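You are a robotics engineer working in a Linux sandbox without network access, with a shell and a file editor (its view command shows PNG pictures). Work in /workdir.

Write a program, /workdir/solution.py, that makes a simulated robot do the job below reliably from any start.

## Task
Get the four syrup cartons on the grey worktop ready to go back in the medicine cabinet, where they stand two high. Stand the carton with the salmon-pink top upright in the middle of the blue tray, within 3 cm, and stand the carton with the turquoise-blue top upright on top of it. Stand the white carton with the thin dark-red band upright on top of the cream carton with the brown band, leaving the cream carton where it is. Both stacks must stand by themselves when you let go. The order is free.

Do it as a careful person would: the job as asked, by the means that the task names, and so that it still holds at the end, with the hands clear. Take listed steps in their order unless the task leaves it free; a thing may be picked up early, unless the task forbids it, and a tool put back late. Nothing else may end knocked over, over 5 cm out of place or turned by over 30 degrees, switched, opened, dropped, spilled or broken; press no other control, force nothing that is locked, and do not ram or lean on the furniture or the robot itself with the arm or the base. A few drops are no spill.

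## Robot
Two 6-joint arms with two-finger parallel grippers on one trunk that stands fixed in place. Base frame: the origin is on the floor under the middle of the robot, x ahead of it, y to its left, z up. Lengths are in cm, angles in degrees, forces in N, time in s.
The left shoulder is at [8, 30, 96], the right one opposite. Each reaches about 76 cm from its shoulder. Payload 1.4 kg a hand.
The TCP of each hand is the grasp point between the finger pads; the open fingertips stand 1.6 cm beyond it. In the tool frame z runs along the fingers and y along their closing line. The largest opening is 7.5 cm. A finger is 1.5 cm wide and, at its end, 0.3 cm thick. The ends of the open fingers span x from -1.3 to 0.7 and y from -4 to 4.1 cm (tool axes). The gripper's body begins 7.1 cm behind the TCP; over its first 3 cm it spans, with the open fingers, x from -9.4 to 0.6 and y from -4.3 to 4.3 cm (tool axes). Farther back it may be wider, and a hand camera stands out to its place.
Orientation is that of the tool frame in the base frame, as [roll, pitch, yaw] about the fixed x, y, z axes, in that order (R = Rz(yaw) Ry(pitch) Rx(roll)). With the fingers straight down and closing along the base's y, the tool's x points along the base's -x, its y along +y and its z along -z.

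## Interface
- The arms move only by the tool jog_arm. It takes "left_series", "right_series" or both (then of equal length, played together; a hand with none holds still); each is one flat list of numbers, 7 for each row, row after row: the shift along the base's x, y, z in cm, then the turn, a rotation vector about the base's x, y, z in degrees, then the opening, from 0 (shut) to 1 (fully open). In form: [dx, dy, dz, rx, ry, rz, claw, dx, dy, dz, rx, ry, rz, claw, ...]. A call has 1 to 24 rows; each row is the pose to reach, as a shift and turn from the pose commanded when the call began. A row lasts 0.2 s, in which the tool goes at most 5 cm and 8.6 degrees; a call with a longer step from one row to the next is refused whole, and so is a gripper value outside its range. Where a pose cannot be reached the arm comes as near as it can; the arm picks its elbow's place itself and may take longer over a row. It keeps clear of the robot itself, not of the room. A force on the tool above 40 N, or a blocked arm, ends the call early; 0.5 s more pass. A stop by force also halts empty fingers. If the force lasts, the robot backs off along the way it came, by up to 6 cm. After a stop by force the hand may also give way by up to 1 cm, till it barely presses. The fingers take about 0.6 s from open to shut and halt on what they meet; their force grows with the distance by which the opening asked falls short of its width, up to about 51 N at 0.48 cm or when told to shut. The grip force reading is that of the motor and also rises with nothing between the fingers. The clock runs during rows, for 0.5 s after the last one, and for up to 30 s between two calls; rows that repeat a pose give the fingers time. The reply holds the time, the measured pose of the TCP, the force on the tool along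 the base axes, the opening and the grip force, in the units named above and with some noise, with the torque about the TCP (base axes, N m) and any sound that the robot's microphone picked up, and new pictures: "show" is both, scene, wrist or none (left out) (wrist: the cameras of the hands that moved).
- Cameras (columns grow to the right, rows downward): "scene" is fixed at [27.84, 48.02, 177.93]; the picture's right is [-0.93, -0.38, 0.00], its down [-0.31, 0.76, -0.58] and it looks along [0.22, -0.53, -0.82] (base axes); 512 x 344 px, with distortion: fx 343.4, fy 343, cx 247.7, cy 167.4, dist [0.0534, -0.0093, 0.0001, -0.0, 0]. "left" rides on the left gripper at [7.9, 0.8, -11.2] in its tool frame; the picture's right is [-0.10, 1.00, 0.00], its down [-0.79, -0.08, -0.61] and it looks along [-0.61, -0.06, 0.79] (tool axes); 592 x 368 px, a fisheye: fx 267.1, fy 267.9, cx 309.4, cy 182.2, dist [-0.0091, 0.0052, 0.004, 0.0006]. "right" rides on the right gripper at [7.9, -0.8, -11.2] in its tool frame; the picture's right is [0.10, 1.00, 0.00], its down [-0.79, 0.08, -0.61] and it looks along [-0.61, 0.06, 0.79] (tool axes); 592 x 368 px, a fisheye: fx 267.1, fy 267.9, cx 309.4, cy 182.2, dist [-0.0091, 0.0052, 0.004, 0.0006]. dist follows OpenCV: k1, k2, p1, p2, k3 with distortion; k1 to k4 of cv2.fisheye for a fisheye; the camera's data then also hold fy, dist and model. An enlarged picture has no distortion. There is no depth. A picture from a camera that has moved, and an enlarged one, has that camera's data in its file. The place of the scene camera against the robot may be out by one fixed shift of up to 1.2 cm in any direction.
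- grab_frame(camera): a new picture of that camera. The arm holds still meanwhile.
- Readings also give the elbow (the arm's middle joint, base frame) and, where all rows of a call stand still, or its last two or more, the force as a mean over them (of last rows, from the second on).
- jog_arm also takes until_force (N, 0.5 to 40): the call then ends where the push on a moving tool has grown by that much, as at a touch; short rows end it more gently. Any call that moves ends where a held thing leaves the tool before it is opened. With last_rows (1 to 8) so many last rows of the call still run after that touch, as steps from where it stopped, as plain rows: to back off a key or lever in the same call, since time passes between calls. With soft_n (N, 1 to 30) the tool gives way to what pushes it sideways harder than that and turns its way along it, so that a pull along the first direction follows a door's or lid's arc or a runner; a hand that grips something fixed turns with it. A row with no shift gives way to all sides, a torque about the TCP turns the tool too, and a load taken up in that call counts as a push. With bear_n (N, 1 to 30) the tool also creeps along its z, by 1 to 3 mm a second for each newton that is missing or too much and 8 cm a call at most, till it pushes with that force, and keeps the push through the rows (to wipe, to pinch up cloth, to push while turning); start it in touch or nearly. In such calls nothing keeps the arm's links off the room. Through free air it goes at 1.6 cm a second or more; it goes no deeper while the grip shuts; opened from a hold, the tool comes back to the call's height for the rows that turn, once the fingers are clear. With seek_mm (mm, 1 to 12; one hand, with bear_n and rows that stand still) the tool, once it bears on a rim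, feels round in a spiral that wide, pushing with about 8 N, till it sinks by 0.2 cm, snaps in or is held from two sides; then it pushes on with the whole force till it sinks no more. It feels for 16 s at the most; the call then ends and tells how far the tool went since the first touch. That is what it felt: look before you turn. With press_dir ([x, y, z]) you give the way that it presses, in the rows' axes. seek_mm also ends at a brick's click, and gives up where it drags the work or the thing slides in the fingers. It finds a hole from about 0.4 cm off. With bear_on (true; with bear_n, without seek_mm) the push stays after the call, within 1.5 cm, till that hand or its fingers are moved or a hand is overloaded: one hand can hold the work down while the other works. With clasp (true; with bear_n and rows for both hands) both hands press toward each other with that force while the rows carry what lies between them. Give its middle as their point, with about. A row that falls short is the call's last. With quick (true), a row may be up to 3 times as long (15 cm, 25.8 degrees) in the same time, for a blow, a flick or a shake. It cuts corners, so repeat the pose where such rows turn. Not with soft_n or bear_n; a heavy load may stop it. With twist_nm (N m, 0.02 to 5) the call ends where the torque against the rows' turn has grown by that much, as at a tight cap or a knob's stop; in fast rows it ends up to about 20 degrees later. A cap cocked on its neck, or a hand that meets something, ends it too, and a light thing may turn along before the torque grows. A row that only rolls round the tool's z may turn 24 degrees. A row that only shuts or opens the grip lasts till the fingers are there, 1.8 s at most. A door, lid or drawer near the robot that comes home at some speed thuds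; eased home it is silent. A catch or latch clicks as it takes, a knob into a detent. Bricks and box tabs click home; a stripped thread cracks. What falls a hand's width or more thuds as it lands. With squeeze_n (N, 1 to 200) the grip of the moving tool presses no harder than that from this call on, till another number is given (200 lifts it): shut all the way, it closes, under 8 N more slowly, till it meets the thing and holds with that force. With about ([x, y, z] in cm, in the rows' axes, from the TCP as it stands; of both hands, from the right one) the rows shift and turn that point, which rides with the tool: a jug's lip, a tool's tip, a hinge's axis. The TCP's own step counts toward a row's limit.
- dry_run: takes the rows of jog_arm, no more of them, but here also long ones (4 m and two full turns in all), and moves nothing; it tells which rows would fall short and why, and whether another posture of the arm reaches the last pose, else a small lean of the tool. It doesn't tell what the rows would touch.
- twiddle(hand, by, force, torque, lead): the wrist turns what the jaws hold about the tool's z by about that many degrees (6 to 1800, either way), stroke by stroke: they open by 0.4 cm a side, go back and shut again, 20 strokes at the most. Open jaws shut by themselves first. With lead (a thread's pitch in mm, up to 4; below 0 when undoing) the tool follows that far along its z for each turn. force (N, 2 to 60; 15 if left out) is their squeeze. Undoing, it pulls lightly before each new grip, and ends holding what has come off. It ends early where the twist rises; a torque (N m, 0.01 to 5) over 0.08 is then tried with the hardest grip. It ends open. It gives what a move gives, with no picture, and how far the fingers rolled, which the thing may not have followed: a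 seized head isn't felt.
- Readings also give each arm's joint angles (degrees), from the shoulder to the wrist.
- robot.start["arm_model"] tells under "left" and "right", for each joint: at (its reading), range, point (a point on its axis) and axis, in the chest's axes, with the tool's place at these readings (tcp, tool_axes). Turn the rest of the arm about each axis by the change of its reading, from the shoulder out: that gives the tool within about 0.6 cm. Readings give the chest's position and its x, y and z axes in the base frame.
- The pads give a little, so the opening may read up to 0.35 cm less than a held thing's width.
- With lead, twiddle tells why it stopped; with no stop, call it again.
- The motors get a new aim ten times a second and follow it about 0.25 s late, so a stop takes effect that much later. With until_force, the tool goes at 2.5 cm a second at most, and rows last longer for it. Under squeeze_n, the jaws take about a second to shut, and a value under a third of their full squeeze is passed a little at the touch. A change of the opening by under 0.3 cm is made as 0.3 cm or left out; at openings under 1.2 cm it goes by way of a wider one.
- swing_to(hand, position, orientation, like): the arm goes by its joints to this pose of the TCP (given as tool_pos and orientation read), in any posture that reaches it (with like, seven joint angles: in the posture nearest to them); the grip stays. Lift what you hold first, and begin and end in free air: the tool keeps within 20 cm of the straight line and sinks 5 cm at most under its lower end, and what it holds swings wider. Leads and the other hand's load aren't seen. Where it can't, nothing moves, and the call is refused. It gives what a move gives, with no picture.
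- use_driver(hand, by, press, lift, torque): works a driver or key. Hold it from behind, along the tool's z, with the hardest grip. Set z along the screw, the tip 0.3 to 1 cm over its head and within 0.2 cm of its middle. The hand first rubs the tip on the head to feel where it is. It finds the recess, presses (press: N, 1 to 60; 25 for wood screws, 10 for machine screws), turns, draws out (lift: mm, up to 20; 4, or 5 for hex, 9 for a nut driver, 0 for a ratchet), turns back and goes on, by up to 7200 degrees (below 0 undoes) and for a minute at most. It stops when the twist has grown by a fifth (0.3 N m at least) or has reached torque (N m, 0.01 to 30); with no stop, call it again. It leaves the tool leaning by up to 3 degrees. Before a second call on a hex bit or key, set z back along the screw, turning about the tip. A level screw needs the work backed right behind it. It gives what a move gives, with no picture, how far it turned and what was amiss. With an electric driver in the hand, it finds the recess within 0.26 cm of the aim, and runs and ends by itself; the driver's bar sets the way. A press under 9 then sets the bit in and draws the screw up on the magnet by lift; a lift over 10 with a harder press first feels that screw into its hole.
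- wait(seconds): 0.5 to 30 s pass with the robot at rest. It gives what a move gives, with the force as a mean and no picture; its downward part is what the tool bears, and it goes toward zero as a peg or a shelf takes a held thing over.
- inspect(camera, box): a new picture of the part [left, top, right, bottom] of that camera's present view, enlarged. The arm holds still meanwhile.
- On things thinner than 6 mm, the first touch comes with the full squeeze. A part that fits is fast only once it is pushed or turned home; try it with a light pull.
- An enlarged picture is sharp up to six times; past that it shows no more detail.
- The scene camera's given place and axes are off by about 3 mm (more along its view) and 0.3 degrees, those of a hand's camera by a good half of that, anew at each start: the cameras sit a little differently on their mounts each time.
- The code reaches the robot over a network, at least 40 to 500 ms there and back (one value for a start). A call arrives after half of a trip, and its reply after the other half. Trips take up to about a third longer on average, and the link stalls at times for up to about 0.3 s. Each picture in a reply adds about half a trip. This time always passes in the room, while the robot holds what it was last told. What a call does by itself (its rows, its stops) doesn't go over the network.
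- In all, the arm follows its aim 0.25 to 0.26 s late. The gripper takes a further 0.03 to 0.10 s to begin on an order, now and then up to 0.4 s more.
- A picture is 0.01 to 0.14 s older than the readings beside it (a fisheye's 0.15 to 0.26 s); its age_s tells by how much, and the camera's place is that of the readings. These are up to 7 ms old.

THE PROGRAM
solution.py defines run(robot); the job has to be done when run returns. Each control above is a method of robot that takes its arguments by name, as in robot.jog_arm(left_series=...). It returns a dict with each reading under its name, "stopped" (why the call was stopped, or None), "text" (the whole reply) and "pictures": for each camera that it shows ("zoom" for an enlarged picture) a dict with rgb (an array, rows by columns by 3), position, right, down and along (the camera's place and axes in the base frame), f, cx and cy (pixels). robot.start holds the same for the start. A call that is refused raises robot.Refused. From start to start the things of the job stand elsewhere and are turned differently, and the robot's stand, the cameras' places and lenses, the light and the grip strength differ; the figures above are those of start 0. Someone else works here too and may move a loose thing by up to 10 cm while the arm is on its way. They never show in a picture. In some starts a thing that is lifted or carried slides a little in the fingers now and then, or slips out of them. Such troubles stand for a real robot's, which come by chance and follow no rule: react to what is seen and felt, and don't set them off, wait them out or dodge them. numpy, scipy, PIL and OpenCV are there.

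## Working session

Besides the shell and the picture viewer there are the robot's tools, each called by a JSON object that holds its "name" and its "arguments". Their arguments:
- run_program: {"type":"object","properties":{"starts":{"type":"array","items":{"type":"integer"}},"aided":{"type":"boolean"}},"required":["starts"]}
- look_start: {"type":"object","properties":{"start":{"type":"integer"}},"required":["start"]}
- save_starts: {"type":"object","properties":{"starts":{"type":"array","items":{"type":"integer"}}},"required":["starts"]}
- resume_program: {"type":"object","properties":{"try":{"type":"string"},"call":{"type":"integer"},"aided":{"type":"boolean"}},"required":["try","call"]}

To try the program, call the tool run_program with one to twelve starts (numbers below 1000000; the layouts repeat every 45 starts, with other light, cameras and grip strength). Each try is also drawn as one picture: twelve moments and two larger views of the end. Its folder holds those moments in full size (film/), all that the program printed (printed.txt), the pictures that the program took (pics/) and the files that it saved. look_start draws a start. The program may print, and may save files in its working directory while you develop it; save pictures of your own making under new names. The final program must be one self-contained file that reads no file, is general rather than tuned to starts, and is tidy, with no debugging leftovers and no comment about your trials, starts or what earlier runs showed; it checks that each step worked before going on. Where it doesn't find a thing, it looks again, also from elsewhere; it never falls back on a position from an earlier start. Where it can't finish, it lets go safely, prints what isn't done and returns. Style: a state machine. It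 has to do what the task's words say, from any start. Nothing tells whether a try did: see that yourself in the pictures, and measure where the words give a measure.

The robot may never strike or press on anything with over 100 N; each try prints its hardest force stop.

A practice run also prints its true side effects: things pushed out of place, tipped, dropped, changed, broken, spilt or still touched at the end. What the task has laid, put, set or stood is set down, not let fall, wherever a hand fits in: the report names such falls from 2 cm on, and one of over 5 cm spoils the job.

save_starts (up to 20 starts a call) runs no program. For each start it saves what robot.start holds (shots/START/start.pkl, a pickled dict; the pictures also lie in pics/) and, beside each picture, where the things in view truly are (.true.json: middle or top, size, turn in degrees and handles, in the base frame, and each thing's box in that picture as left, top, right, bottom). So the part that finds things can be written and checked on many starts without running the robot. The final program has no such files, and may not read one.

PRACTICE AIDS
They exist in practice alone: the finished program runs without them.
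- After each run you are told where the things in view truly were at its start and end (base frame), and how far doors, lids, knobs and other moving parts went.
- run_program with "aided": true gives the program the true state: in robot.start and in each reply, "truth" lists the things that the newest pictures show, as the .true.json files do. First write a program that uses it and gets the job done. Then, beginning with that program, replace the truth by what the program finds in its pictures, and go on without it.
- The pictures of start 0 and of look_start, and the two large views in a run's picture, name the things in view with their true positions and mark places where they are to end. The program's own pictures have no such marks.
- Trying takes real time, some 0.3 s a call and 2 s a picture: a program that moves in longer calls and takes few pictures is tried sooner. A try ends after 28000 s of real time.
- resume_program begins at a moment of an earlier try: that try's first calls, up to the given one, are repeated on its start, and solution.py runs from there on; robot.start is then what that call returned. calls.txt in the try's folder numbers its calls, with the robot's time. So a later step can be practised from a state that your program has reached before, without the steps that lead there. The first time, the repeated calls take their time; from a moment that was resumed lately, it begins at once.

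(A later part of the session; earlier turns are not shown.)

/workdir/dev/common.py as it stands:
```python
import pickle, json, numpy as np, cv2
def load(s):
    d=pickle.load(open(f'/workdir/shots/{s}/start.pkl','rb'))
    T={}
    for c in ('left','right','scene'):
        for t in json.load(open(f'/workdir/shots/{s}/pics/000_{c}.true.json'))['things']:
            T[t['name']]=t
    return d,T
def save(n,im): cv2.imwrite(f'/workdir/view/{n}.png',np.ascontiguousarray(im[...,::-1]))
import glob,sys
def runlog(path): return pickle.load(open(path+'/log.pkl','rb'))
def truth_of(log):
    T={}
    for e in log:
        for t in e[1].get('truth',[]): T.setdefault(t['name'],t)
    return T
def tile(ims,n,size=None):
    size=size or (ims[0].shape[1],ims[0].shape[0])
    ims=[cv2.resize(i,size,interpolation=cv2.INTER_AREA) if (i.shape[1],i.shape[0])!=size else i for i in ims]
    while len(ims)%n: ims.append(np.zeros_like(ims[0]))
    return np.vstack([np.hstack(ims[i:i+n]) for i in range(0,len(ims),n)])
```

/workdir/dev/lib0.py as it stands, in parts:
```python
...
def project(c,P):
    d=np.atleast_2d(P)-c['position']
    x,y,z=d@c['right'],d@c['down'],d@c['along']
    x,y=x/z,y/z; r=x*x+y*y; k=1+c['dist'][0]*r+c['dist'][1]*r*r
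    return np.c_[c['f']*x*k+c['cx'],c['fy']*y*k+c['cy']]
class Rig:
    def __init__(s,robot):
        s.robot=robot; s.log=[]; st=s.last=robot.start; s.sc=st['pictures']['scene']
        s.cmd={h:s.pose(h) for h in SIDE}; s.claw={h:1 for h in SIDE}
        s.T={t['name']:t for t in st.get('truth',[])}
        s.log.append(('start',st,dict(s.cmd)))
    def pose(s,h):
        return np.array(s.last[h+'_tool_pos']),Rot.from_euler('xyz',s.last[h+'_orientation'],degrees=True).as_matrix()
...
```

View /workdir/view/a.png

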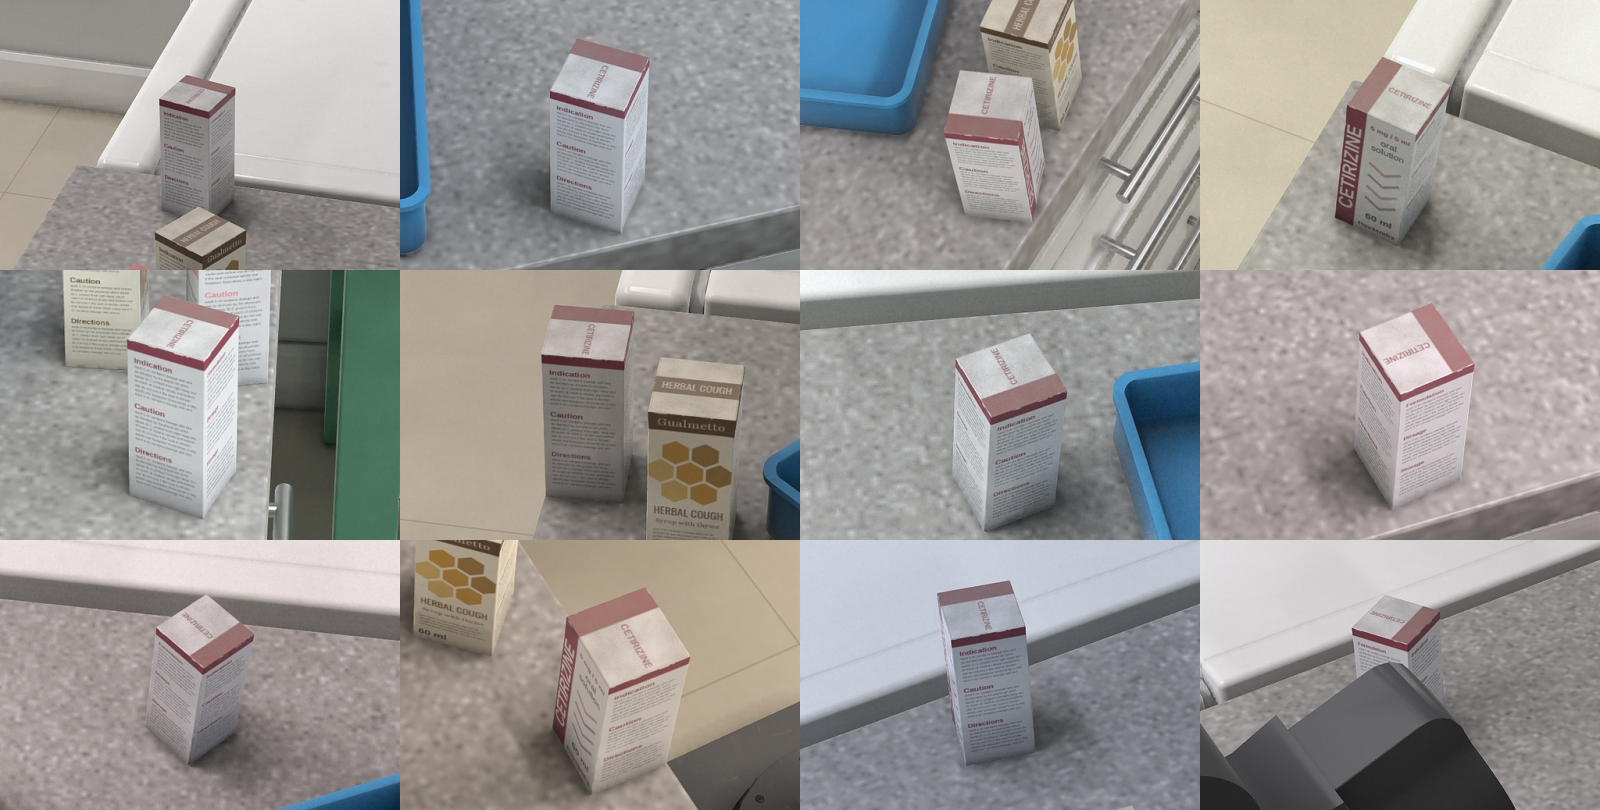

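View /workdir/view/b.png

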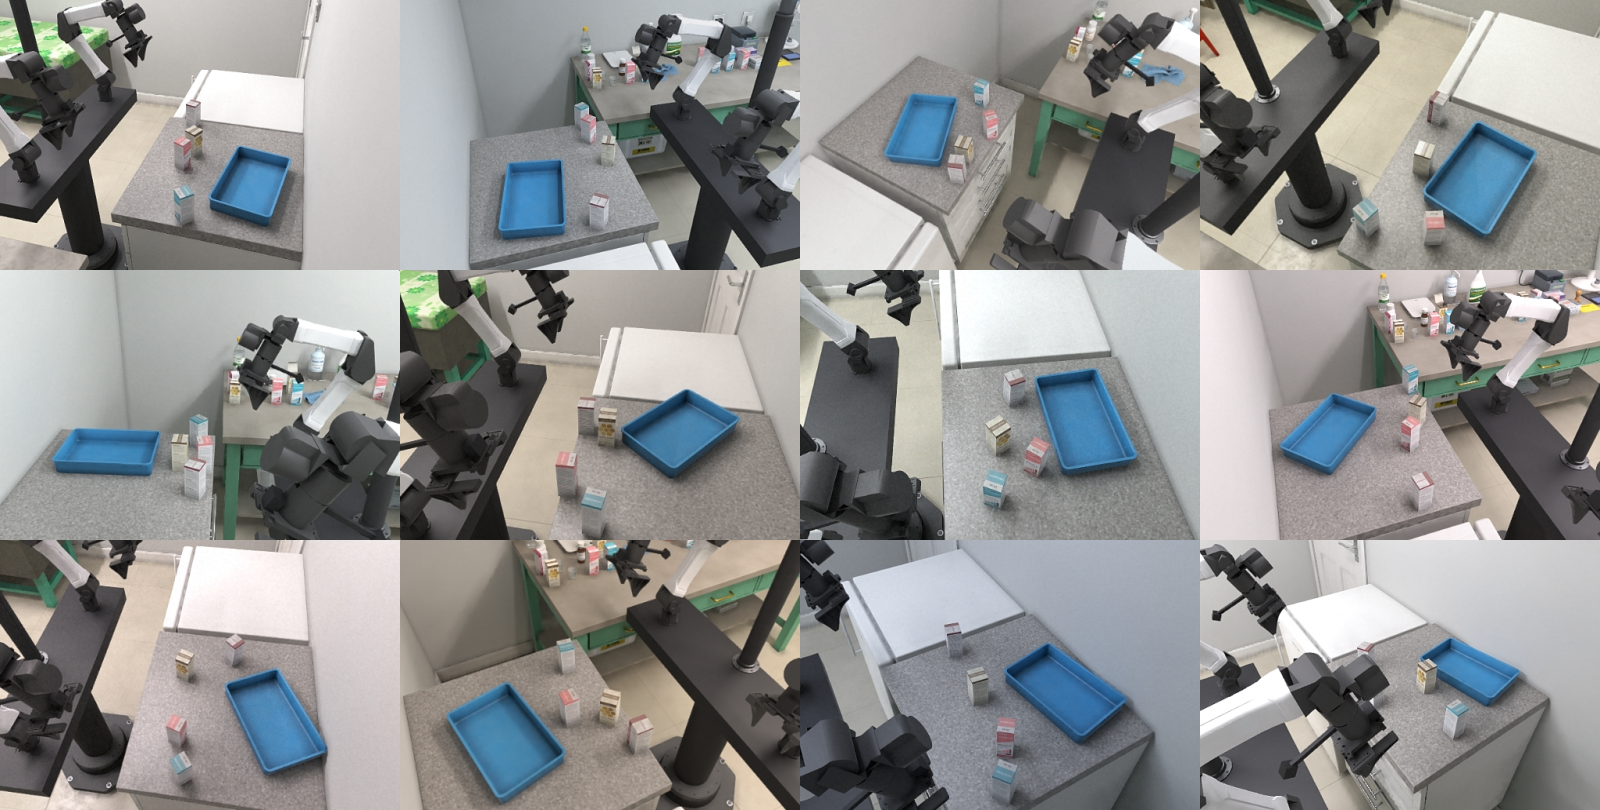

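View /workdir/view/c.png

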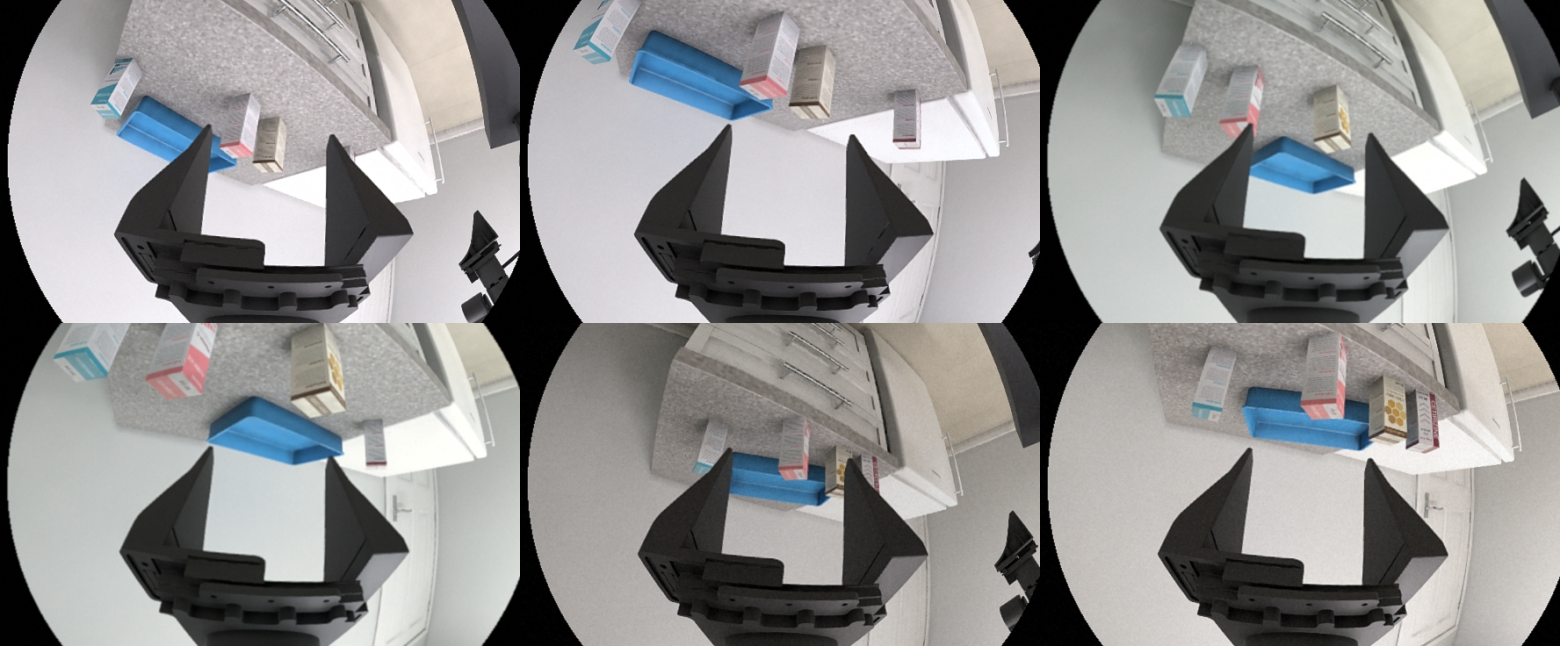

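```bash
cd /workdir/dev; cat > atlas1.py <<'E'
from common import *
from scipy.spatial.transform import Rotation as Rot
from scipy.optimize import minimize
from scipy.ndimage import map_coordinates
NAMES={'vitamin C syrup carton':'pink','multivitamin carton':'turquoise','allergy syrup carton':'white','cough syrup carton':'cream'}
def proj(c,P):
    d=P-c['position']; z=d@c['along']
    return np.stack([c['f']*(d@c['right'])/z+c['cx'],c['f']*(d@c['down'])/z+c['cy']],-1)
# normal, right, down
FACES=np.array([[[1,0,0],[0,1,0],[0,0,-1]],[[0,1,0],[-1,0,0],[0,0,-1]],[[-1,0,0],[0,-1,0],[0,0,-1]],[[0,-1,0],[1,0,0],[0,0,-1]],[[0,0,1],[0,1,0],[1,0,0]]],float)
def edges(c,p,R,half):
    E=set()
    for n,r,d in FACES:
        if (R@n)@(c['position']-p-R@(n*half))>12:
            q=[tuple(n+a*r+b*d) for a,b in((-1,-1),(1,-1),(1,1),(-1,1))]
            for i in range(4): E.add(tuple(sorted((q[i],q[(i+1)%4]))))
    return np.array(list(E))
def score(c,im,p,R,half,E):
    uv=proj(c,p+(E*half)@R.T); t=np.linspace(.04,.96,48)[None,:,None]
    pts=uv[:,:1]*(1-t)+uv[:,1:]*t; d=uv[:,1]-uv[:,0]; L=np.linalg.norm(d,axis=1); n=np.c_[-d[:,1],d[:,0]]/L[:,None]
    f=lambda q:np.stack([map_coordinates(im[...,k],[q[...,1],q[...,0]],order=1,mode='nearest') for k in range(3)],-1)
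    g=(f(pts+n[:,None])-f(pts-n[:,None])).reshape(len(E),6,8,3).mean(2)
    return (np.sqrt(np.linalg.norm(g,axis=-1)).mean(1)*L).sum()/L.sum()
if __name__=='__main__':
  out=[]
  for path in sorted(glob.glob('../runs/006_*')):
    L=runlog(path); T=truth_of(L); V=[]
    for tag,r,_ in L:
        if tag in NAMES:
            c=r['pictures']['zoom']; t=T[tag]; im=cv2.GaussianBlur(np.log(c['rgb'].astype(np.float32)+10)*100,(0,0),1.0)
            p=np.array(t['centre']); half=np.array(t['size'])/2; R=Rot.from_euler('z',t['yaw'],degrees=True).as_matrix()
            V.append((tag,c,im,p,R,half,edges(c,p,R,half)))
    c=V[0][1]
    best=max(((sum(score(c,im,p+a*c['right']+b*c['down'],R,half,E) for _,c,im,p,R,half,E in V),a,b) for a in np.arange(-2,2,.12) for b in np.arange(-2,2,.12)))
    print(path,np.round(best,2))
    for tag,c,im,p,R,half,E in V:
        mk=lambda x:(p+x[0]*c['right']+x[1]*c['down']+x[3]*5*(p-c['position'])/np.linalg.norm(p-c['position']),Rot.from_euler('z',x[2]*10,degrees=True).as_matrix()@R)
        b=max(((score(c,im,*mk([a,b,0,0]),half,E),a,b) for a in best[1]+np.arange(-.4,.41,.05) for b in best[2]+np.arange(-.4,.41,.05)))
        x0=np.array([b[1],b[2],0,0])
        o=minimize(lambda x:-score(c,im,*mk(x),half,E),x0,method='Nelder-Mead',options=dict(initial_simplex=np.vstack([x0,x0+np.eye(4)*.05]),xatol=1e-3,fatol=1e-4))
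        print('   ',NAMES[tag],np.round(o.x*[1,1,10,5],2),round(-o.fun,2))
        out.append((NAMES[tag],c,*mk(o.x),half,path))
  pickle.dump(out,open('views.pkl','wb'))
E
time python3 atlas1.py
```

```text
../runs/006_start1 [15.67 -0.32  0.88]
    pink [-0.38  0.84  1.73  0.57] 3.79
    turquoise [-0.34  0.81 -0.77  1.02] 4.88
    white [-0.28  1.01  0.73  1.34] 5.48
    cream [-0.31  0.9  -0.24  1.54] 5.28
../runs/006_start11 [17.71 -0.2   0.16]
    pink [-0.2   0.17  0.48  3.05] 5.71
    turquoise [-0.2   0.12  1.18  4.37] 6.78
    white [-0.1  -0.    0.16  2.47] 5.56
    cream [-0.17  0.15 -0.98  1.08] 5.52
../runs/006_start2 [17.45 -0.2   0.88]
    pink [-0.22  0.77  0.58  4.47] 4.62
    turquoise [-0.23  0.92 -0.42  2.15] 5.82
    white [-0.2   0.8   0.5   1.23] 5.96
    cream [-0.21  0.82  0.36  0.82] 5.55
../runs/006_start24 [15.05 -0.68  1.  ]
    pink [-0.66  1.11  0.64 -0.47] 4.62
    turquoise [-0.6   1.06  0.93  2.15] 4.92
    white [-0.76  0.97  0.84  1.93] 5.35
    cream [-0.61  1.01 -0.15  0.75] 5.67
../runs/006_start29 [15.36 -1.16  0.16]
    pink [-1.15  0.12 -0.4   1.99] 3.74
    turquoise [-1.22  0.13 -0.3   2.51] 5.36
    white [-1.09  0.07  0.6   1.95] 5.35
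    cream [-1.12  0.12  0.44  1.2 ] 5.91
../runs/006_start3 [16.73 -0.56 -0.08]
    pink [-0.56 -0.15 -0.45  0.86] 4.22
    turquoise [-0.53 -0.08 -0.49  0.35] 4.41
    white [-0.66 -0.09  0.13  0.75] 5.68
    cream [-0.62 -0.05 -0.53 -0.01] 5.33
../runs/006_start38 [14.18  0.4   1.36]
    pink [ 0.24  1.27  0.59 -0.11] 3.68
    turquoise [ 0.41  1.4  -0.92  2.26] 4.77
    white [ 0.31  1.51 -0.47  1.52] 5.47
    cream [0.34 1.44 0.14 1.15] 5.36
../runs/006_start40 [15.65  0.52  0.16]
    pink [ 0.44 -0.01  0.36  0.8 ] 4.0
    turquoise [0.63 0.1  1.09 4.32] 6.27
    white [0.48 0.03 0.54 2.35] 4.99
    cream [ 0.58  0.09 -0.42  2.44] 5.39
../runs/006_start5 [14.64 -0.32  0.28]
    pink [-0.26 -0.03  0.19  0.79] 3.84
    turquoise [-0.21  0.18 -0.19  0.25] 4.41
    white [-0.3   0.27 -0.98  2.29] 5.21
    cream [-0.2   0.26 -0.66  2.45] 5.05
../runs/006_start6 [16.97  0.76  0.88]
    pink [ 0.71  0.8  -0.41  2.52] 3.92
    turquoise [0.76 0.8  0.84 2.09] 5.72
    white [ 0.81  0.85 -0.61  0.81] 4.88
    cream [ 0.77  0.83 -0.34  1.19] 5.75
../runs/006_start7 [14.16 -0.8  -0.2 ]
    pink [-0.81 -0.46  0.64  4.82] 4.83
    turquoise [-0.72 -0.4   0.48  2.07] 4.23
    white [-0.78 -0.19  0.34  1.35] 6.12
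    cream [-0.81 -0.31  0.66  2.52] 5.64
../runs/006_start9 [13.34 -0.2   0.28]
    pink [ 0.22 -0.12  0.25 -0.64] 1.84
    turquoise [-0.12  0.18  0.76  1.69] 5.39
    white [-0.19  0.25 -0.23  1.14] 3.51
    cream [-0.16  0.18 -0.55  1.4 ] 7.0
real	0m13.709s
user	0m13.726s
sys	0m0.123s
```

```bash
cd /workdir/dev; cat > atlas2.py <<'E'
from atlas1 import *
V=pickle.load(open('views.pkl','rb'))
def rect(c,p,R,half,k,res=20):
    n,r,d=FACES[k]; w=abs(r)@half; h=abs(d)@half
    W,H=int(round(4.5*res)),int(round((11 if k<4 else 4.5)*res))
    a,b=np.meshgrid((np.arange(W)+.5)/W*2-1,(np.arange(H)+.5)/H*2-1)
    P=p+((n+a[...,None]*r+b[...,None]*d)*half)@R.T
    uv=proj(c,P).astype(np.float32)
    v=c['position']-p-R@(n*half)
    return cv2.remap(c['rgb'],uv[...,0],uv[...,1],cv2.INTER_CUBIC),(R@n)@v/np.linalg.norm(v)
if __name__=='__main__':
  rows=[]
  for name in NAMES.values():
    row=[]
    for k in range(5):
        f=sorted([rect(*v[1:5],k) for v in V if v[0]==name],key=lambda x:-x[1])[:3]
        for im,cs in f:
            im=cv2.copyMakeBorder(im,0,222-im.shape[0],0,3,cv2.BORDER_CONSTANT); row.append(cv2.putText(im,'%.2f'%cs,(2,215),0,.4,(0,255,0)))
    rows.append(np.hstack(row))
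  save('a',np.vstack(rows))
E
python3 atlas2.py
```

```text
(no output)
```

View /workdir/view/a.png

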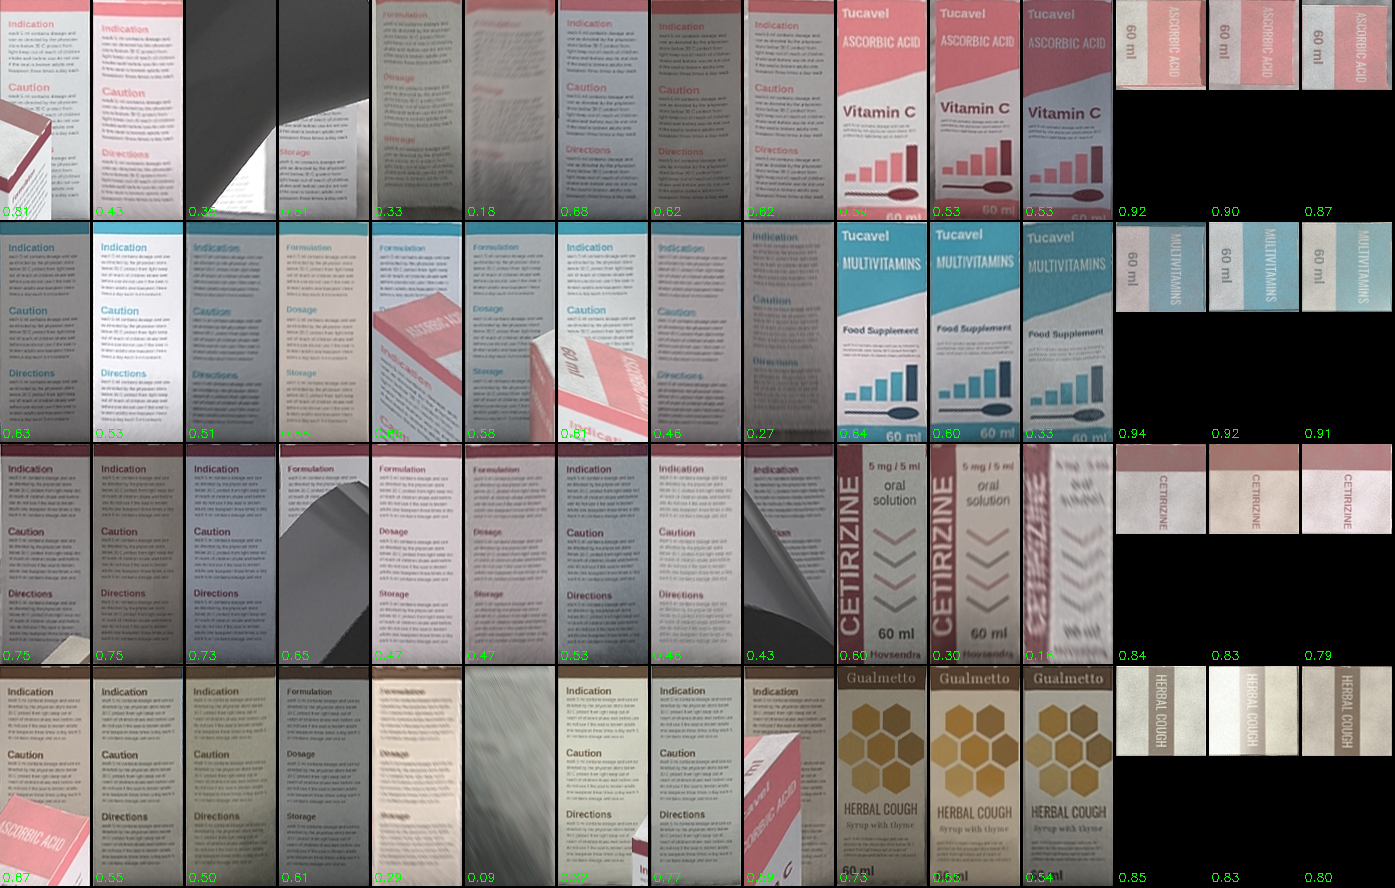

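```bash
cd /workdir/dev; cat > atlas3.py <<'E'
# average the rectified faces into an atlas (log colour, smooth light removed)
from atlas1 import *
from atlas2 import rect
RES=20
def basis(H,W):
    a,b=np.meshgrid(np.linspace(-1,1,W),np.linspace(-1,1,H))
    return np.stack([a*0+1,a,b,b*b,b**3,a*b] if H>W*1.5 else [a*0+1,a,b],-1).reshape(H*W,-1)
def light(L,T):
    B=basis(*L.shape[:2]); Ls=cv2.GaussianBlur(L,(0,0),2); Ts=cv2.GaussianBlur(T,(0,0),2)
    D=(Ls-Ts).reshape(-1,3); r=np.linalg.norm(D-np.median(D,0),axis=1); w=1/(1+(r/.15)**2)**2
    for it in range(12):
        c=np.linalg.lstsq(B*w[:,None]**.5,D*w[:,None]**.5,rcond=None)[0]; r=np.linalg.norm(D-B@c,axis=1); w=1/(1+(r/.15)**2)**2
    return (B@c).reshape(L.shape).astype(np.float32),cv2.erode(w.reshape(L.shape[:2]).astype(np.float32),np.ones((5,5)))
def flatten(T):
    B=basis(*T.shape[:2]); D=cv2.dilate(cv2.GaussianBlur(T,(0,0),.8),np.ones((5,5))).reshape(-1,3); w=np.ones(len(D))
    B=B if T.shape[0]>T.shape[1]*1.5 else B[:,:1]
    for it in range(40):
        c=np.linalg.lstsq(B*w[:,None]**.5,D*w[:,None]**.5,rcond=None)[0]; r=(D-B@c).mean(1); w=np.where(r>0,1,.3/(1+(r/.04)**2)**2)
    return (T-(B@c).reshape(T.shape)).astype(np.float32)
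def build(V,old=None):
    A={}
    for name in NAMES.values():
        for g,ks in (('side',(0,2)),('back',(1,)),('front',(3,)),('top',(4,))):
            F=[]
            for v in V:
                if v[0]!=name or (old is None and v[5].endswith('start9')): continue
                for k in ks:
                    im,cs=rect(*v[1:5],k,RES)
                    if cs>.25 and im.mean()>45 and im.max(2).min()>0: F.append((np.log(im.astype(np.float32)+10),cs*min(1.5,v[1]['f']/np.linalg.norm(v[1]['position']-v[2])/20)))
            T=np.median([f-np.median(f,(0,1)) for f,_ in F],0).astype(np.float32) if old is None else old[name,g]
            if old is None and g=='back':
                T=sorted(F,key=lambda f:np.abs(cv2.GaussianBlur(f[0]-f[0].mean((0,1))-A[name,'side']+A[name,'side'].mean((0,1)),(0,0),4))[...,0].std()-.1*f[1])[0][0]
            for it in range(3):
                S=0;Wt=0
                for f,cs in F:
                    l,w=light(f,T); w=(w*cs**2*min(1,w.mean()/.6)**4+1e-6)[...,None]; S=S+(f-l)*w; Wt=Wt+w
                T=(S/Wt).astype(np.float32)
            A[name,g]=flatten(T); print(name,g,len(F),end='; ')
    return A
def picture(A,res):
    cols=[]
    for name in NAMES.values():
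        W,H=int(4.5*res),int(11*res)
        f=lambda g,h:cv2.resize(np.clip(np.exp(A[name,g])*240-10,0,255),(W,h),interpolation=cv2.INTER_AREA)
        bot=f('bottom',W) if (name,'bottom') in A else np.full((W,W,3),230.)
        cols+= [f('side',H),f('back',H),f('front',H),np.vstack([f('top',W),bot,np.full((H-2*W,W,3),230.)])]
    return np.hstack(cols).round().astype(np.uint8)
if __name__=='__main__':
    A=build(pickle.load(open('views.pkl','rb'))); pickle.dump(A,open('atlas.pkl','wb'))
    save('a',picture(A,20)); cv2.imwrite('atlas.jpg',picture(A,8)[...,::-1],[cv2.IMWRITE_JPEG_QUALITY,75,cv2.IMWRITE_JPEG_OPTIMIZE,1])
E
python3 atlas3.py; ls -l atlas.jpg
```

```text
pink side 7; pink back 1; pink front 6; pink top 11; turquoise side 7; turquoise back 5; turquoise front 4; turquoise top 11; white side 10; white back 5; white front 2; white top 11; cream side 8; cream back 2; cream front 5; cream top 11; -rw-r--r-- 1 agent agent 8783 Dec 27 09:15 atlas.jpg
```

View /workdir/view/a.png

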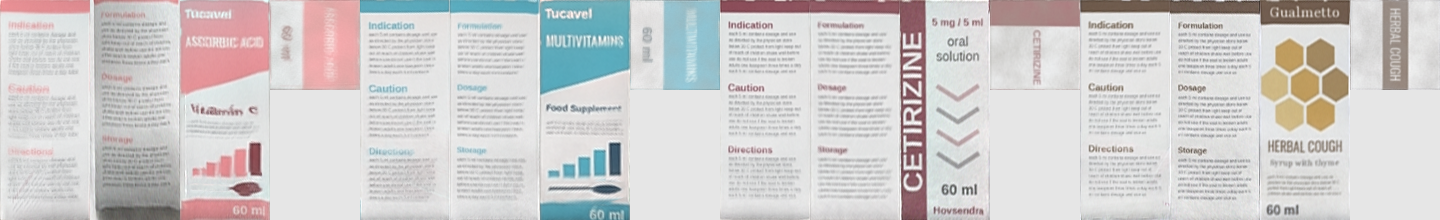

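```bash
mkdir -p /workdir/src; cd /workdir/src; cat > vision0.py <<'E'
import base64, cv2, numpy as np
from scipy.spatial.transform import Rotation
WORKTOP=87.0
SIZES={"pink": (4.4, 11.4), "turquoise": (4.5, 11.0), "white": (4.6, 10.7), "cream": (4.7, 10.7)}
TEXELS=8
def turn(v): return Rotation.from_rotvec(v,degrees=True).as_matrix()
def frame(p=(0,0,0),R=np.eye(3)):
    T=np.eye(4); T[:3,:3]=R; T[:3,3]=p; return T
def apply(T,P): return P@T[:3,:3].T+T[:3,3]
def offset(A,B):
    return np.r_[B[:3,3]-A[:3,3],Rotation.from_matrix(B[:3,:3]@A[:3,:3].T).as_rotvec(degrees=True)]
def moved(T,x): return frame(T[:3,3]+x[:3],turn(x[3:])@T[:3,:3])
def unit(v): return v/np.linalg.norm(v,axis=-1,keepdims=True)
def opponent(rgb):
    return np.log(rgb.astype(np.float32)+10)@np.float32([[.33,1,-.5],[.34,-1,-.5],[.33,0,1]])
def blur(a,s): return cv2.GaussianBlur(a,(0,0),s,borderType=cv2.BORDER_CONSTANT)
class View:
    def __init__(s,pic):
        s.pic=pic
        s.pose=frame(pic['position'],Rotation.from_matrix(np.column_stack([pic['right'],pic['down'],pic['along']])).as_matrix())
        s.image=opponent(pic['rgb']); s.cache={}
    @property
    def eye(s): return s.pose[:3,3]
    def pixels(s,P):
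        c=s.pic; q=(P-s.eye)@s.pose[:3,:3]; xy=q[...,:2]; r=np.linalg.norm(xy,axis=-1,keepdims=True)+1e-9
        k=c.get('dist')
        if c.get('model')=='fisheye':
            a=np.minimum(np.arctan2(r,q[...,2:]),1.5); rd=a*np.polyval([*k[3::-1],1],a*a)
        else:
            a=np.minimum(r/np.maximum(q[...,2:],1e-3),2); rd=a if k is None else a*np.polyval([k[1],k[0],1],a*a)
        return (xy*(rd/r)*[c['f'],c.get('fy',c['f'])]+[c['cx'],c['cy']]).astype(np.float32)
    def sample(s,P,spacing):
        """colours at the points (rows x cols x 3), smoothed to suit their spacing, and which are in the picture"""
        uv=s.pixels(P); size=spacing*s.pic['f']/np.linalg.norm(P.reshape(-1,3)[::7].mean(0)-s.eye)
        level=int(round(2*np.log2(max(size,1))))
        if level not in s.cache: s.cache[level]=cv2.GaussianBlur(s.image,(0,0),.4*2**(level/2)) if level else s.image
        h,w=s.image.shape[:2]
        inside=(uv[...,0]>1)&(uv[...,0]<w-2)&(uv[...,1]>1)&(uv[...,1]<h-2)
        if s.pic.get('model')=='fisheye': inside&=np.hypot(uv[...,0]-s.pic['cx'],uv[...,1]-s.pic['cy'])<1.08*s.pic['f']
        return cv2.remap(s.cache[level],uv,None,cv2.INTER_LINEAR),inside
class Face:
    def __init__(s,half,axes,rgb):
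        s.normal,s.right,s.down=np.array(axes,float); s.centre=s.normal*half
        s.size=2*np.array([abs(s.right)@half,abs(s.down)@half])
        h,w=rgb.shape[:2]; a,b=np.meshgrid((np.arange(w)+.5)/w-.5,(np.arange(h)+.5)/h-.5)
        P=s.centre+a[...,None]*s.size[0]*s.right+b[...,None]*s.size[1]*s.down
        s.points=P[1:-1,1:-1]; s.print=opponent(rgb)[1:-1,1:-1]; s.pitch=s.size/[w,h]
        n=(7,int(round(7*h/w)))
        s.dots=cv2.resize(s.points,n,interpolation=cv2.INTER_AREA).reshape(-1,3)
        s.tones=cv2.resize(s.print,n,interpolation=cv2.INTER_AREA).reshape(-1,3)
    def facing(s,T,eye): return unit(eye-apply(T,s.centre))@T[:3,:3]@s.normal
class Carton:
    def __init__(s,name,sheet):
        w,h=SIZES[name]; s.name=name; s.half=np.array([w,w,h])/2; n=sheet.shape[1]//4
        side,back,front,ends=np.split(sheet,4,axis=1)
        s.faces=[Face(s.half,a,p) for a,p in (
            (((1,0,0),(0,1,0),(0,0,-1)),side),(((0,1,0),(-1,0,0),(0,0,-1)),back),(((-1,0,0),(0,-1,0),(0,0,-1)),side),
            (((0,-1,0),(1,0,0),(0,0,-1)),front),(((0,0,1),(0,1,0),(1,0,0)),ends[:n]))]
def load_cartons(sheet):
    return {n:Carton(n,s) for n,s in zip(SIZES,np.split(sheet,4,axis=1))}
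def hidden(eye,P,boxes):
    out=np.zeros(P.shape[:-1],bool)
    for T,half in boxes:
        o=(eye-T[:3,3])@T[:3,:3]; d=(P-eye)@T[:3,:3]+1e-9
        a,b=(-half-o)/d,(half-o)/d
        near,far=np.minimum(a,b).max(-1),np.maximum(a,b).min(-1)
        out|=(near<far)&(near<.995)&(far>0)
    return out
def compare(view,carton,T,scale,boxes=()):
    """normal equations, matched area, area in view"""
    H,g,good,total=np.zeros((6,6)),np.zeros(6),0,1e-6; R=T[:3,:3]; s=scale*TEXELS
    for f in carton.faces:
        cos=f.facing(T,view.eye)
        if cos<.2: continue
        P=apply(T,f.points); seen,ok=view.sample(P,1/TEXELS); ok&=~hidden(view.eye,P,boxes)
        if ok.mean()<.08: continue
        m=np.repeat(ok[...,None],3,2).astype(np.float32); wide=2.5*s+2
        m1,m2=blur(m,s)+1e-4,blur(m,wide)+1e-4
        A,B=(blur(x*m,s)/m1-blur(x*m,wide)/m2 for x in (seen,f.print))
        aa,bb,ab=np.moveaxis(blur(np.dstack([(A*A).sum(2),(B*B).sum(2),(A*B).sum(2)])*m,wide)/m2,2,0)
        gain=np.sqrt((aa+1e-5)/(bb+1e-5))
        ncc=ab/np.sqrt((aa+2e-5)*(bb+2e-5))*np.minimum(1,np.minimum(gain*4,2.5/gain))
        worth=ok*bb/(bb+3e-4)*f.pitch.prod()*cos
        good+=(worth*np.clip(ncc,0,1)**2).sum(); total+=worth.sum()
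        w=worth*np.clip(ncc,0,1)**2/(1.08-np.clip(ncc,0,1)**2)/(bb+3e-4)/(12*scale**2)
        ray=P-view.eye; n=R@f.normal; lever=np.radians(P-T[:3,3])
        grad=np.gradient(B,f.pitch[1],axis=0)[...,None]*(R@f.down)+np.gradient(B,f.pitch[0],axis=1)[...,None]*(R@f.right)
        grad=grad-((grad*ray[:,:,None]).sum(-1)/(ray@n)[...,None])[...,None]*n
        J=np.concatenate([grad,np.cross(lever[:,:,None],grad)],-1).reshape(-1,6); Jw=J*np.repeat(w.ravel(),3)[:,None]
        H+=Jw.T@J; g+=Jw.T@(B-A/gain[...,None]).ravel()
    return H,g,good,total
def refine(view,carton,T,prior,sigma,boxes=(),scales=(.45,.25,.13),its=5):
    L=np.diag(1/np.square(sigma))
    for scale in scales:
        for _ in range(its):
            H,g,good,total=compare(view,carton,T,scale,boxes)
            x=np.linalg.solve(H+L,g-L@offset(prior,T))
            x*=min(1,1.5*scale/(np.abs(x*[1,1,1,.08,.08,.08]).max()+1e-9))
            T=moved(T,x)
            if np.abs(x*[1,1,1,.08,.08,.08]).max()<.08*scale: break
    return T,H,good/total,good
def likeness(view,carton,poses,boxes=()):
    """coarse score of many poses (N x 4 x 4)"""
    score=np.zeros(len(poses)); area=np.zeros(len(poses))+2
    for f in carton.faces:
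        cos=(unit(view.eye-poses[:,:3,3]-poses[:,:3,:3]@f.centre)*(poses[:,:3,:3]@f.normal)).sum(1); k=cos>.2
        if not k.any(): continue
        P=f.dots@poses[k,:3,:3].transpose(0,2,1)+poses[k,None,:3,3]
        A,ok=view.sample(P,.6); m=(ok&~hidden(view.eye,P,boxes))[...,None]; n=m.sum(1,keepdims=True)+1e-6
        A,B=((x-(x*m).sum(1,keepdims=True)/n)*m for x in (A,f.tones))
        aa,bb,ab=((x*y).sum((1,2))/n.ravel() for x,y in ((A,A),(B,B),(A,B)))
        w=cos[k]*m.mean((1,2))*f.size.prod()
        score[k]+=w*2*ab/(aa+bb+2e-3); area[k]+=w
    return score/area
E
cd ../dev; cat > atlas4.py <<'E'
import sys; sys.path.insert(0,'../src')
from vision0 import *
from atlas3 import *
V=pickle.load(open('views.pkl','rb')); A=pickle.load(open('atlas.pkl','rb'))
for it in range(2):
    C=load_cartons(picture(A,8)); V2=[]
    for name,c,p,R,half,path in V:
        v=View(c); T=frame(p,R)
        T2,H,q,a=refine(v,C[name],T,T,[3,3,3,.01,.01,5])
        if it==1: print(name,path[-7:],np.round(offset(T,T2),2),round(q,2),round(a,1),np.round(np.sqrt(np.diag(np.linalg.inv(H+1e-6*np.eye(6)))),2))
        if q>.4: V2.append((name,c,T2[:3,3],T2[:3,:3],half,path))
    A=build(V2,A)
pickle.dump(A,open('atlas2.pkl','wb')); save('a',picture(A,20))
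E
time python3 atlas4.py
```

```text
pink side 7; pink back 1; pink front 6; pink top 11; turquoise side 8; turquoise back 6; turquoise front 4; turquoise top 12; white side 11; white back 6; white front 2; white top 12; cream side 9; cream back 2; cream front 6; cream top 12; pink _start1 [-0.23  0.86 -0.67 -0.   -0.   -1.47] 0.93 47.9 [0.07 0.25 0.2  0.23 0.13 0.26]
turquoise _start1 [-0.06  0.19 -0.16  0.    0.    0.76] 0.92 41.8 [0.08 0.25 0.28 0.25 0.13 0.24]
white _start1 [-0.02  0.08 -0.03  0.   -0.   -0.36] 0.83 38.7 [0.07 0.26 0.16 0.28 0.19 0.4 ]
cream _start1 [ 0.    0.01  0.01  0.   -0.    0.2 ] 0.7 38.1 [0.07 0.27 0.2  0.31 0.17 0.36]
pink start11 [ 0.   -0.09  0.03  0.   -0.   -0.51] 0.92 47.1 [0.08 0.31 0.23 0.26 0.12 0.27]
turquoise start11 [ 0.34  1.5   0.96 -0.   -0.   -0.73] 0.62 29.0 [0.11 0.55 0.35 0.31 0.21 0.47]
white start11 [ 0.14  0.52  0.55 -0.   -0.    0.05] 0.87 34.7 [0.06 0.2  0.24 0.24 0.18 0.32]
cream start11 [-0.16 -0.47 -0.37 -0.   -0.    0.69] 0.94 35.6 [0.2  0.62 0.54 0.47 0.35 0.48]
pink _start2 [-0.94  1.79  2.4   0.    0.   -0.28] 0.97 37.1 [0.09 0.17 0.24 0.23 0.18 0.34]
turquoise _start2 [-0.16  0.24  0.36  0.   -0.    0.62] 0.93 46.7 [0.11 0.18 0.22 0.19 0.17 0.27]
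white _start2 [-0.43  0.45  1.08 -0.   -0.    0.13] 0.9 26.8 [0.21 0.21 0.51 0.3  0.55 0.51]
cream _start2 [ 0.12 -0.15 -0.26 -0.    0.   -0.1 ] 0.71 30.3 [0.12 0.16 0.3  0.31 0.16 0.22]
pink start24 [ 0.15 -0.33  1.04  0.    0.    0.22] 0.81 21.1 [0.04 0.15 0.39 0.24 0.29 0.37]
turquoise start24 [ 0.51 -0.64  1.81 -0.   -0.   -0.14] 0.88 22.5 [0.14 0.2  0.6  0.49 0.25 0.37]
white start24 [ 0.11 -0.3   0.38  0.   -0.   -0.22] 0.9 40.8 [0.06 0.2  0.25 0.2  0.13 0.24]
cream start24 [-0.06 -0.01 -0.02 -0.   -0.    0.64] 0.76 25.0 [0.29 0.79 1.41 0.6  0.54 0.53]
pink start29 [-0.04 -0.21 -0.07 -0.   -0.    0.21] 0.6 21.4 [0.06 0.54 0.35 0.54 0.58 0.74]
turquoise start29 [-0.02  0.01  0.05 -0.    0.    0.65] 0.63 29.7 [0.04 0.33 0.19 0.36 0.25 0.51]
white start29 [-0.02  0.14  0.14 -0.   -0.   -0.05] 0.91 40.1 [0.02 0.18 0.15 0.26 0.15 0.31]
cream start29 [ 0.08 -0.61 -0.39 -0.    0.   -0.11] 0.86 32.7 [0.09 0.54 0.39 0.52 0.34 0.55]
pink _start3 [-0.25  0.49 -0.63  0.   -0.    1.12] 0.91 29.7 [0.09 0.28 0.35 0.31 0.31 0.49]
turquoise _start3 [-0.13  0.43 -0.65  0.   -0.    0.25] 0.9 26.8 [0.05 0.16 0.24 0.27 0.48 0.53]
white _start3 [-0.05  0.32 -0.24  0.    0.    0.08] 0.89 32.2 [0.06 0.19 0.17 0.26 0.41 0.73]
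cream _start3 [-0.18  1.17 -0.96  0.    0.   -0.19] 0.96 42.2 [0.03 0.16 0.15 0.23 0.29 0.45]
pink start38 [ 0.24  0.39 -0.94 -0.    0.   -0.13] 0.97 31.7 [0.05 0.14 0.3  0.21 0.2  0.28]
turquoise start38 [-0.13 -0.58  1.46 -0.    0.    0.94] 0.96 29.1 [0.02 0.13 0.33 0.19 0.26 0.25]
white start38 [-0.17 -0.82  1.09  0.   -0.    0.85] 0.83 33.2 [0.05 0.28 0.38 0.28 0.18 0.29]
cream start38 [-0.03 -0.15  0.25 -0.   -0.   -0.04] 0.91 38.4 [0.02 0.14 0.27 0.17 0.11 0.18]
pink start40 [-0.4  -0.7  -0.85 -0.   -0.   -1.11] 0.89 43.9 [0.09 0.23 0.26 0.22 0.14 0.28]
turquoise start40 [ 0.48  1.18  0.94 -0.    0.   -0.57] 0.94 50.6 [0.1  0.25 0.21 0.22 0.13 0.26]
white start40 [ 0.21  0.4   0.6   0.    0.   -0.45] 0.9 34.9 [0.09 0.19 0.3  0.21 0.15 0.24]
cream start40 [ 0.46  0.98  0.94 -0.    0.    0.17] 0.71 32.1 [0.14 0.33 0.33 0.34 0.24 0.3 ]
pink _start5 [ 0.    0.1  -0.42 -0.   -0.   -0.55] 0.81 28.3 [0.04 0.16 0.39 0.19 0.12 0.25]
turquoise _start5 [-0.13  0.5  -1.09 -0.   -0.    0.03] 0.9 22.2 [0.06 0.2  0.63 0.39 0.44 0.35]
white _start5 [-0.03 -0.69  0.84  0.   -0.    0.77] 0.87 35.8 [0.02 0.29 0.38 0.27 0.14 0.27]
cream _start5 [ 0.08 -0.27  0.37  0.   -0.    0.1 ] 0.88 40.4 [0.04 0.18 0.27 0.2  0.16 0.22]
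pink _start6 [0.33 0.82 1.17 0.   0.   0.24] 0.9 27.5 [0.12 0.31 0.48 0.28 0.38 0.46]
turquoise _start6 [ 0.21  0.67  0.73 -0.    0.   -0.25] 0.89 29.1 [0.09 0.24 0.27 0.29 0.49 0.65]
white _start6 [ 0.07  0.12  0.19 -0.   -0.    0.23] 0.91 37.3 [0.09 0.12 0.25 0.15 0.12 0.2 ]
cream _start6 [ 0.13  0.19  0.33  0.   -0.    0.04] 0.97 37.6 [0.09 0.15 0.26 0.28 0.26 0.34]
pink _start7 [-0.94 -1.34  2.46  0.    0.   -0.23] 0.97 35.6 [0.08 0.13 0.24 0.2  0.2  0.32]
turquoise _start7 [-0.15 -0.14  0.43 -0.   -0.   -0.47] 0.91 24.7 [0.08 0.14 0.32 0.44 0.34 0.44]
white _start7 [ 0.14  0.36 -0.32  0.   -0.    0.26] 0.93 33.4 [0.08 0.21 0.21 0.26 0.38 0.65]
cream _start7 [-0.28 -0.64  0.84  0.   -0.   -0.2 ] 0.91 31.6 [0.1  0.19 0.26 0.26 0.54 0.58]
pink _start9 [-0.34  0.21 -0.81  0.   -0.    0.94] 0.12 5.3 [1.44 2.63 3.05 2.45 2.08 2.64]
turquoise _start9 [-0.2  -0.17  0.33 -0.   -0.   -0.06] 0.88 36.5 [0.15 0.12 0.23 0.2  0.21 0.29]
white _start9 [-0.7  -1.33  1.12 -0.    0.    0.97] 0.42 19.0 [0.37 0.64 0.5  0.55 0.79 0.65]
cream _start9 [-0.07 -0.12  0.11  0.   -0.   -0.11] 0.92 47.8 [0.13 0.14 0.18 0.19 0.18 0.24]
pink side 7; pink back 1; pink front 6; pink top 11; turquoise side 8; turquoise back 6; turquoise front 4; turquoise top 12; white side 11; white back 6; white front 2; white top 12; cream side 9; cream back 2; cream front 6; cream top 12; 
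real	0m17.032s
user	0m28.743s
sys	0m0.139s
```

```bash
cd /workdir/dev; cat > handerr.py <<'E'
import sys; sys.path.insert(0,'../src')
from vision0 import *
from atlas3 import *
np.set_printoptions(precision=2,suppress=True,linewidth=170)
def skew(v): return np.cross(np.eye(3),v)
def about(c,x): return frame(c+x[:3],turn(x[3:]))@frame(-c)
def register(v,C,Ts,c,sigma,X=None,scales=(.6,.45,.25,.13),search=True):
    """world twist X about c so that X@T matches the picture"""
    x=np.zeros(6)
    if search:
        g=np.array([[a,b,d] for a in np.arange(-7,7.1,1.) for b in np.arange(-7,7.1,1.) for d in (-5,-2.5,0,2.5,5)])@v.pose[:3,:3].T
        Xs=np.array([about(c,np.r_[0,0,0,w]) for w in g])
        s=sum(likeness(v,C[n],Xs@T) for n,T in Ts.items()); x[3:]=g[s.argmax()]
    L=np.diag(1/np.square(sigma))
    for scale in scales:
        for it in range(5):
            H=L.copy(); g=-L@x; X=about(c,x); Q={}
            for n,T in Ts.items():
                T2=X@T; h,gg,good,tot=compare(v,C[n],T2,scale,[(X@U,C[m].half) for m,U in Ts.items() if m!=n])
                A=np.eye(6); A[:3,3:]=-skew(T2[:3,3]-c-x[:3])*np.pi/180
                H+=A.T@h@A; g+=A.T@gg; Q[n]=(round(good/tot,2),round(good))
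            x=x+np.linalg.solve(H,g)
    return x,H,Q
def truth_poses(T):
    return {NAMES[k]:frame(t['centre'],turn([0,0,t['yaw']])) for k,t in T.items() if k in NAMES}
if __name__=='__main__':
  C=load_cartons(picture(pickle.load(open('atlas2.pkl','rb')),8))
  for path in sorted(glob.glob('../runs/006_*')):
    L=runlog(path); Ts=truth_poses(truth_of(L))
    for tag,r,_ in L:
        if tag.startswith('go') and r.get('pictures'):
            h=tag[3:]; v=View(r['pictures'][h]); c=np.array(r[h+'_tool_pos'])
            x,H,Q=register(v,C,Ts,c,[2,2,2,6,6,6])
            R=Rotation.from_euler('xyz',r[h+'_orientation'],degrees=True).as_matrix()
            print(path[-7:],h[0],'dp',-x[:3],'drot(tool)',-R.T@x[3:],'sd',np.sqrt(np.diag(np.linalg.inv(H)))[[0,2,4]],[q[0].item() for q in Q.values()])
E
time python3 handerr.py
```

```text
_start1 l dp [-0.54 -0.38  1.37] drot(tool) [-0.24 -4.43  2.14] sd [0.11 0.08 0.23] [0.04, 0.05, 0.81, 0.45]
_start1 l dp [-0.52 -0.29  1.53] drot(tool) [ 0.95 -4.14  2.16] sd [0.09 0.07 0.3 ] [0.12, 0.39, 0.86, 0.6]
_start1 r dp [ 0.26 -0.17 -0.04] drot(tool) [-0.21  2.27 -7.43] sd [0.06 0.09 0.2 ] [0.32, 0.64, 0.01, 0.51]
_start1 r dp [ 0.32  0.05 -0.52] drot(tool) [ 0.35  2.26 -7.63] sd [0.04 0.04 0.16] [0.37, 0.74, 0.62, 0.64]
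start11 l dp [-0.32  1.24 -0.03] drot(tool) [-1.08  3.14 -3.44] sd [0.07 0.06 0.16] [0.66, 0.4, 0.06, 0.57]
start11 l dp [-0.23  0.91 -0.53] drot(tool) [-1.57  2.68 -2.93] sd [0.04 0.02 0.09] [0.68, 0.36, 0.68, 0.77]
start11 r dp [-0.42  0.01 -0.2 ] drot(tool) [-2.38  2.92  0.31] sd [0.06 0.06 0.19] [0.46, 0.64, 0.01, 0.61]
start11 r dp [-0.29 -0.55 -0.9 ] drot(tool) [-2.07  3.03 -0.59] sd [0.03 0.02 0.11] [0.69, 0.82, 0.5, 0.71]
_start2 l dp [-0.9   0.02  0.89] drot(tool) [-2.42 -1.58 -1.72] sd [0.12 0.08 0.19] [0.38, 0.0, 0.63, 0.69]
_start2 l dp [-1.12 -0.09  0.87] drot(tool) [-2.12 -2.05 -1.56] sd [0.06 0.03 0.1 ] [0.78, 0.44, 0.7, 0.76]
_start2 r dp [-0.32  0.08  0.24] drot(tool) [ 0.99  0.61 -0.94] sd [0.11 0.08 0.14] [0.47, 0.34, 0.25, 0.25]
_start2 r dp [-0.27  0.02 -0.01] drot(tool) [ 0.67  0.48 -1.21] sd [0.04 0.03 0.09] [0.67, 0.68, 0.65, 0.67]
start24 l dp [ 0.02 -0.61  1.04] drot(tool) [ 0.95 -4.76  7.97] sd [0.06 0.05 0.09] [0.61, 0.16, 0.68, 0.62]
start24 l dp [-0.21 -0.32  1.54] drot(tool) [ 1.77 -4.04  7.99] sd [0.05 0.04 0.06] [0.68, 0.5, 0.87, 0.75]
start24 r dp [-0.57 -0.12  0.03] drot(tool) [ 2.03  1.67 -1.05] sd [0.05 0.06 0.12] [0.15, 0.61, 0.24, 0.58]
start24 r dp [-0.33 -0.09 -0.22] drot(tool) [ 1.85  1.31 -1.36] sd [0.02 0.03 0.07] [0.6, 0.92, 0.67, 0.67]
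start29 l dp [-0.33 -0.08  0.9 ] drot(tool) [-1.13 -3.41 -0.18] sd [0.09 0.09 0.14] [0.53, 0.47, 0.58, 0.59]
start29 l dp [-0.61 -0.15  1.3 ] drot(tool) [-0.37 -3.33 -0.28] sd [0.05 0.05 0.1 ] [0.7, 0.67, 0.76, 0.8]
start29 r dp [-0.12 -0.14 -0.13] drot(tool) [ 0.02  1.29 -0.73] sd [0.04 0.02 0.1 ] [0.3, 0.75, 0.71, 0.71]Traceback (most recent call last):
  File "/workdir/dev/handerr.py", line 35, in <module>
    print(path[-7:],h[0],'dp',-x[:3],'drot(tool)',-R.T@x[3:],'sd',np.sqrt(np.diag(np.linalg.inv(H)))[[0,2,4]],[q[0].item() for q in Q.values()])
                                                                                                               ^^^^^^^^^
AttributeError: 'float' object has no attribute 'item'

real	0m15.090s
user	0m14.968s
sys	0m0.339s
```

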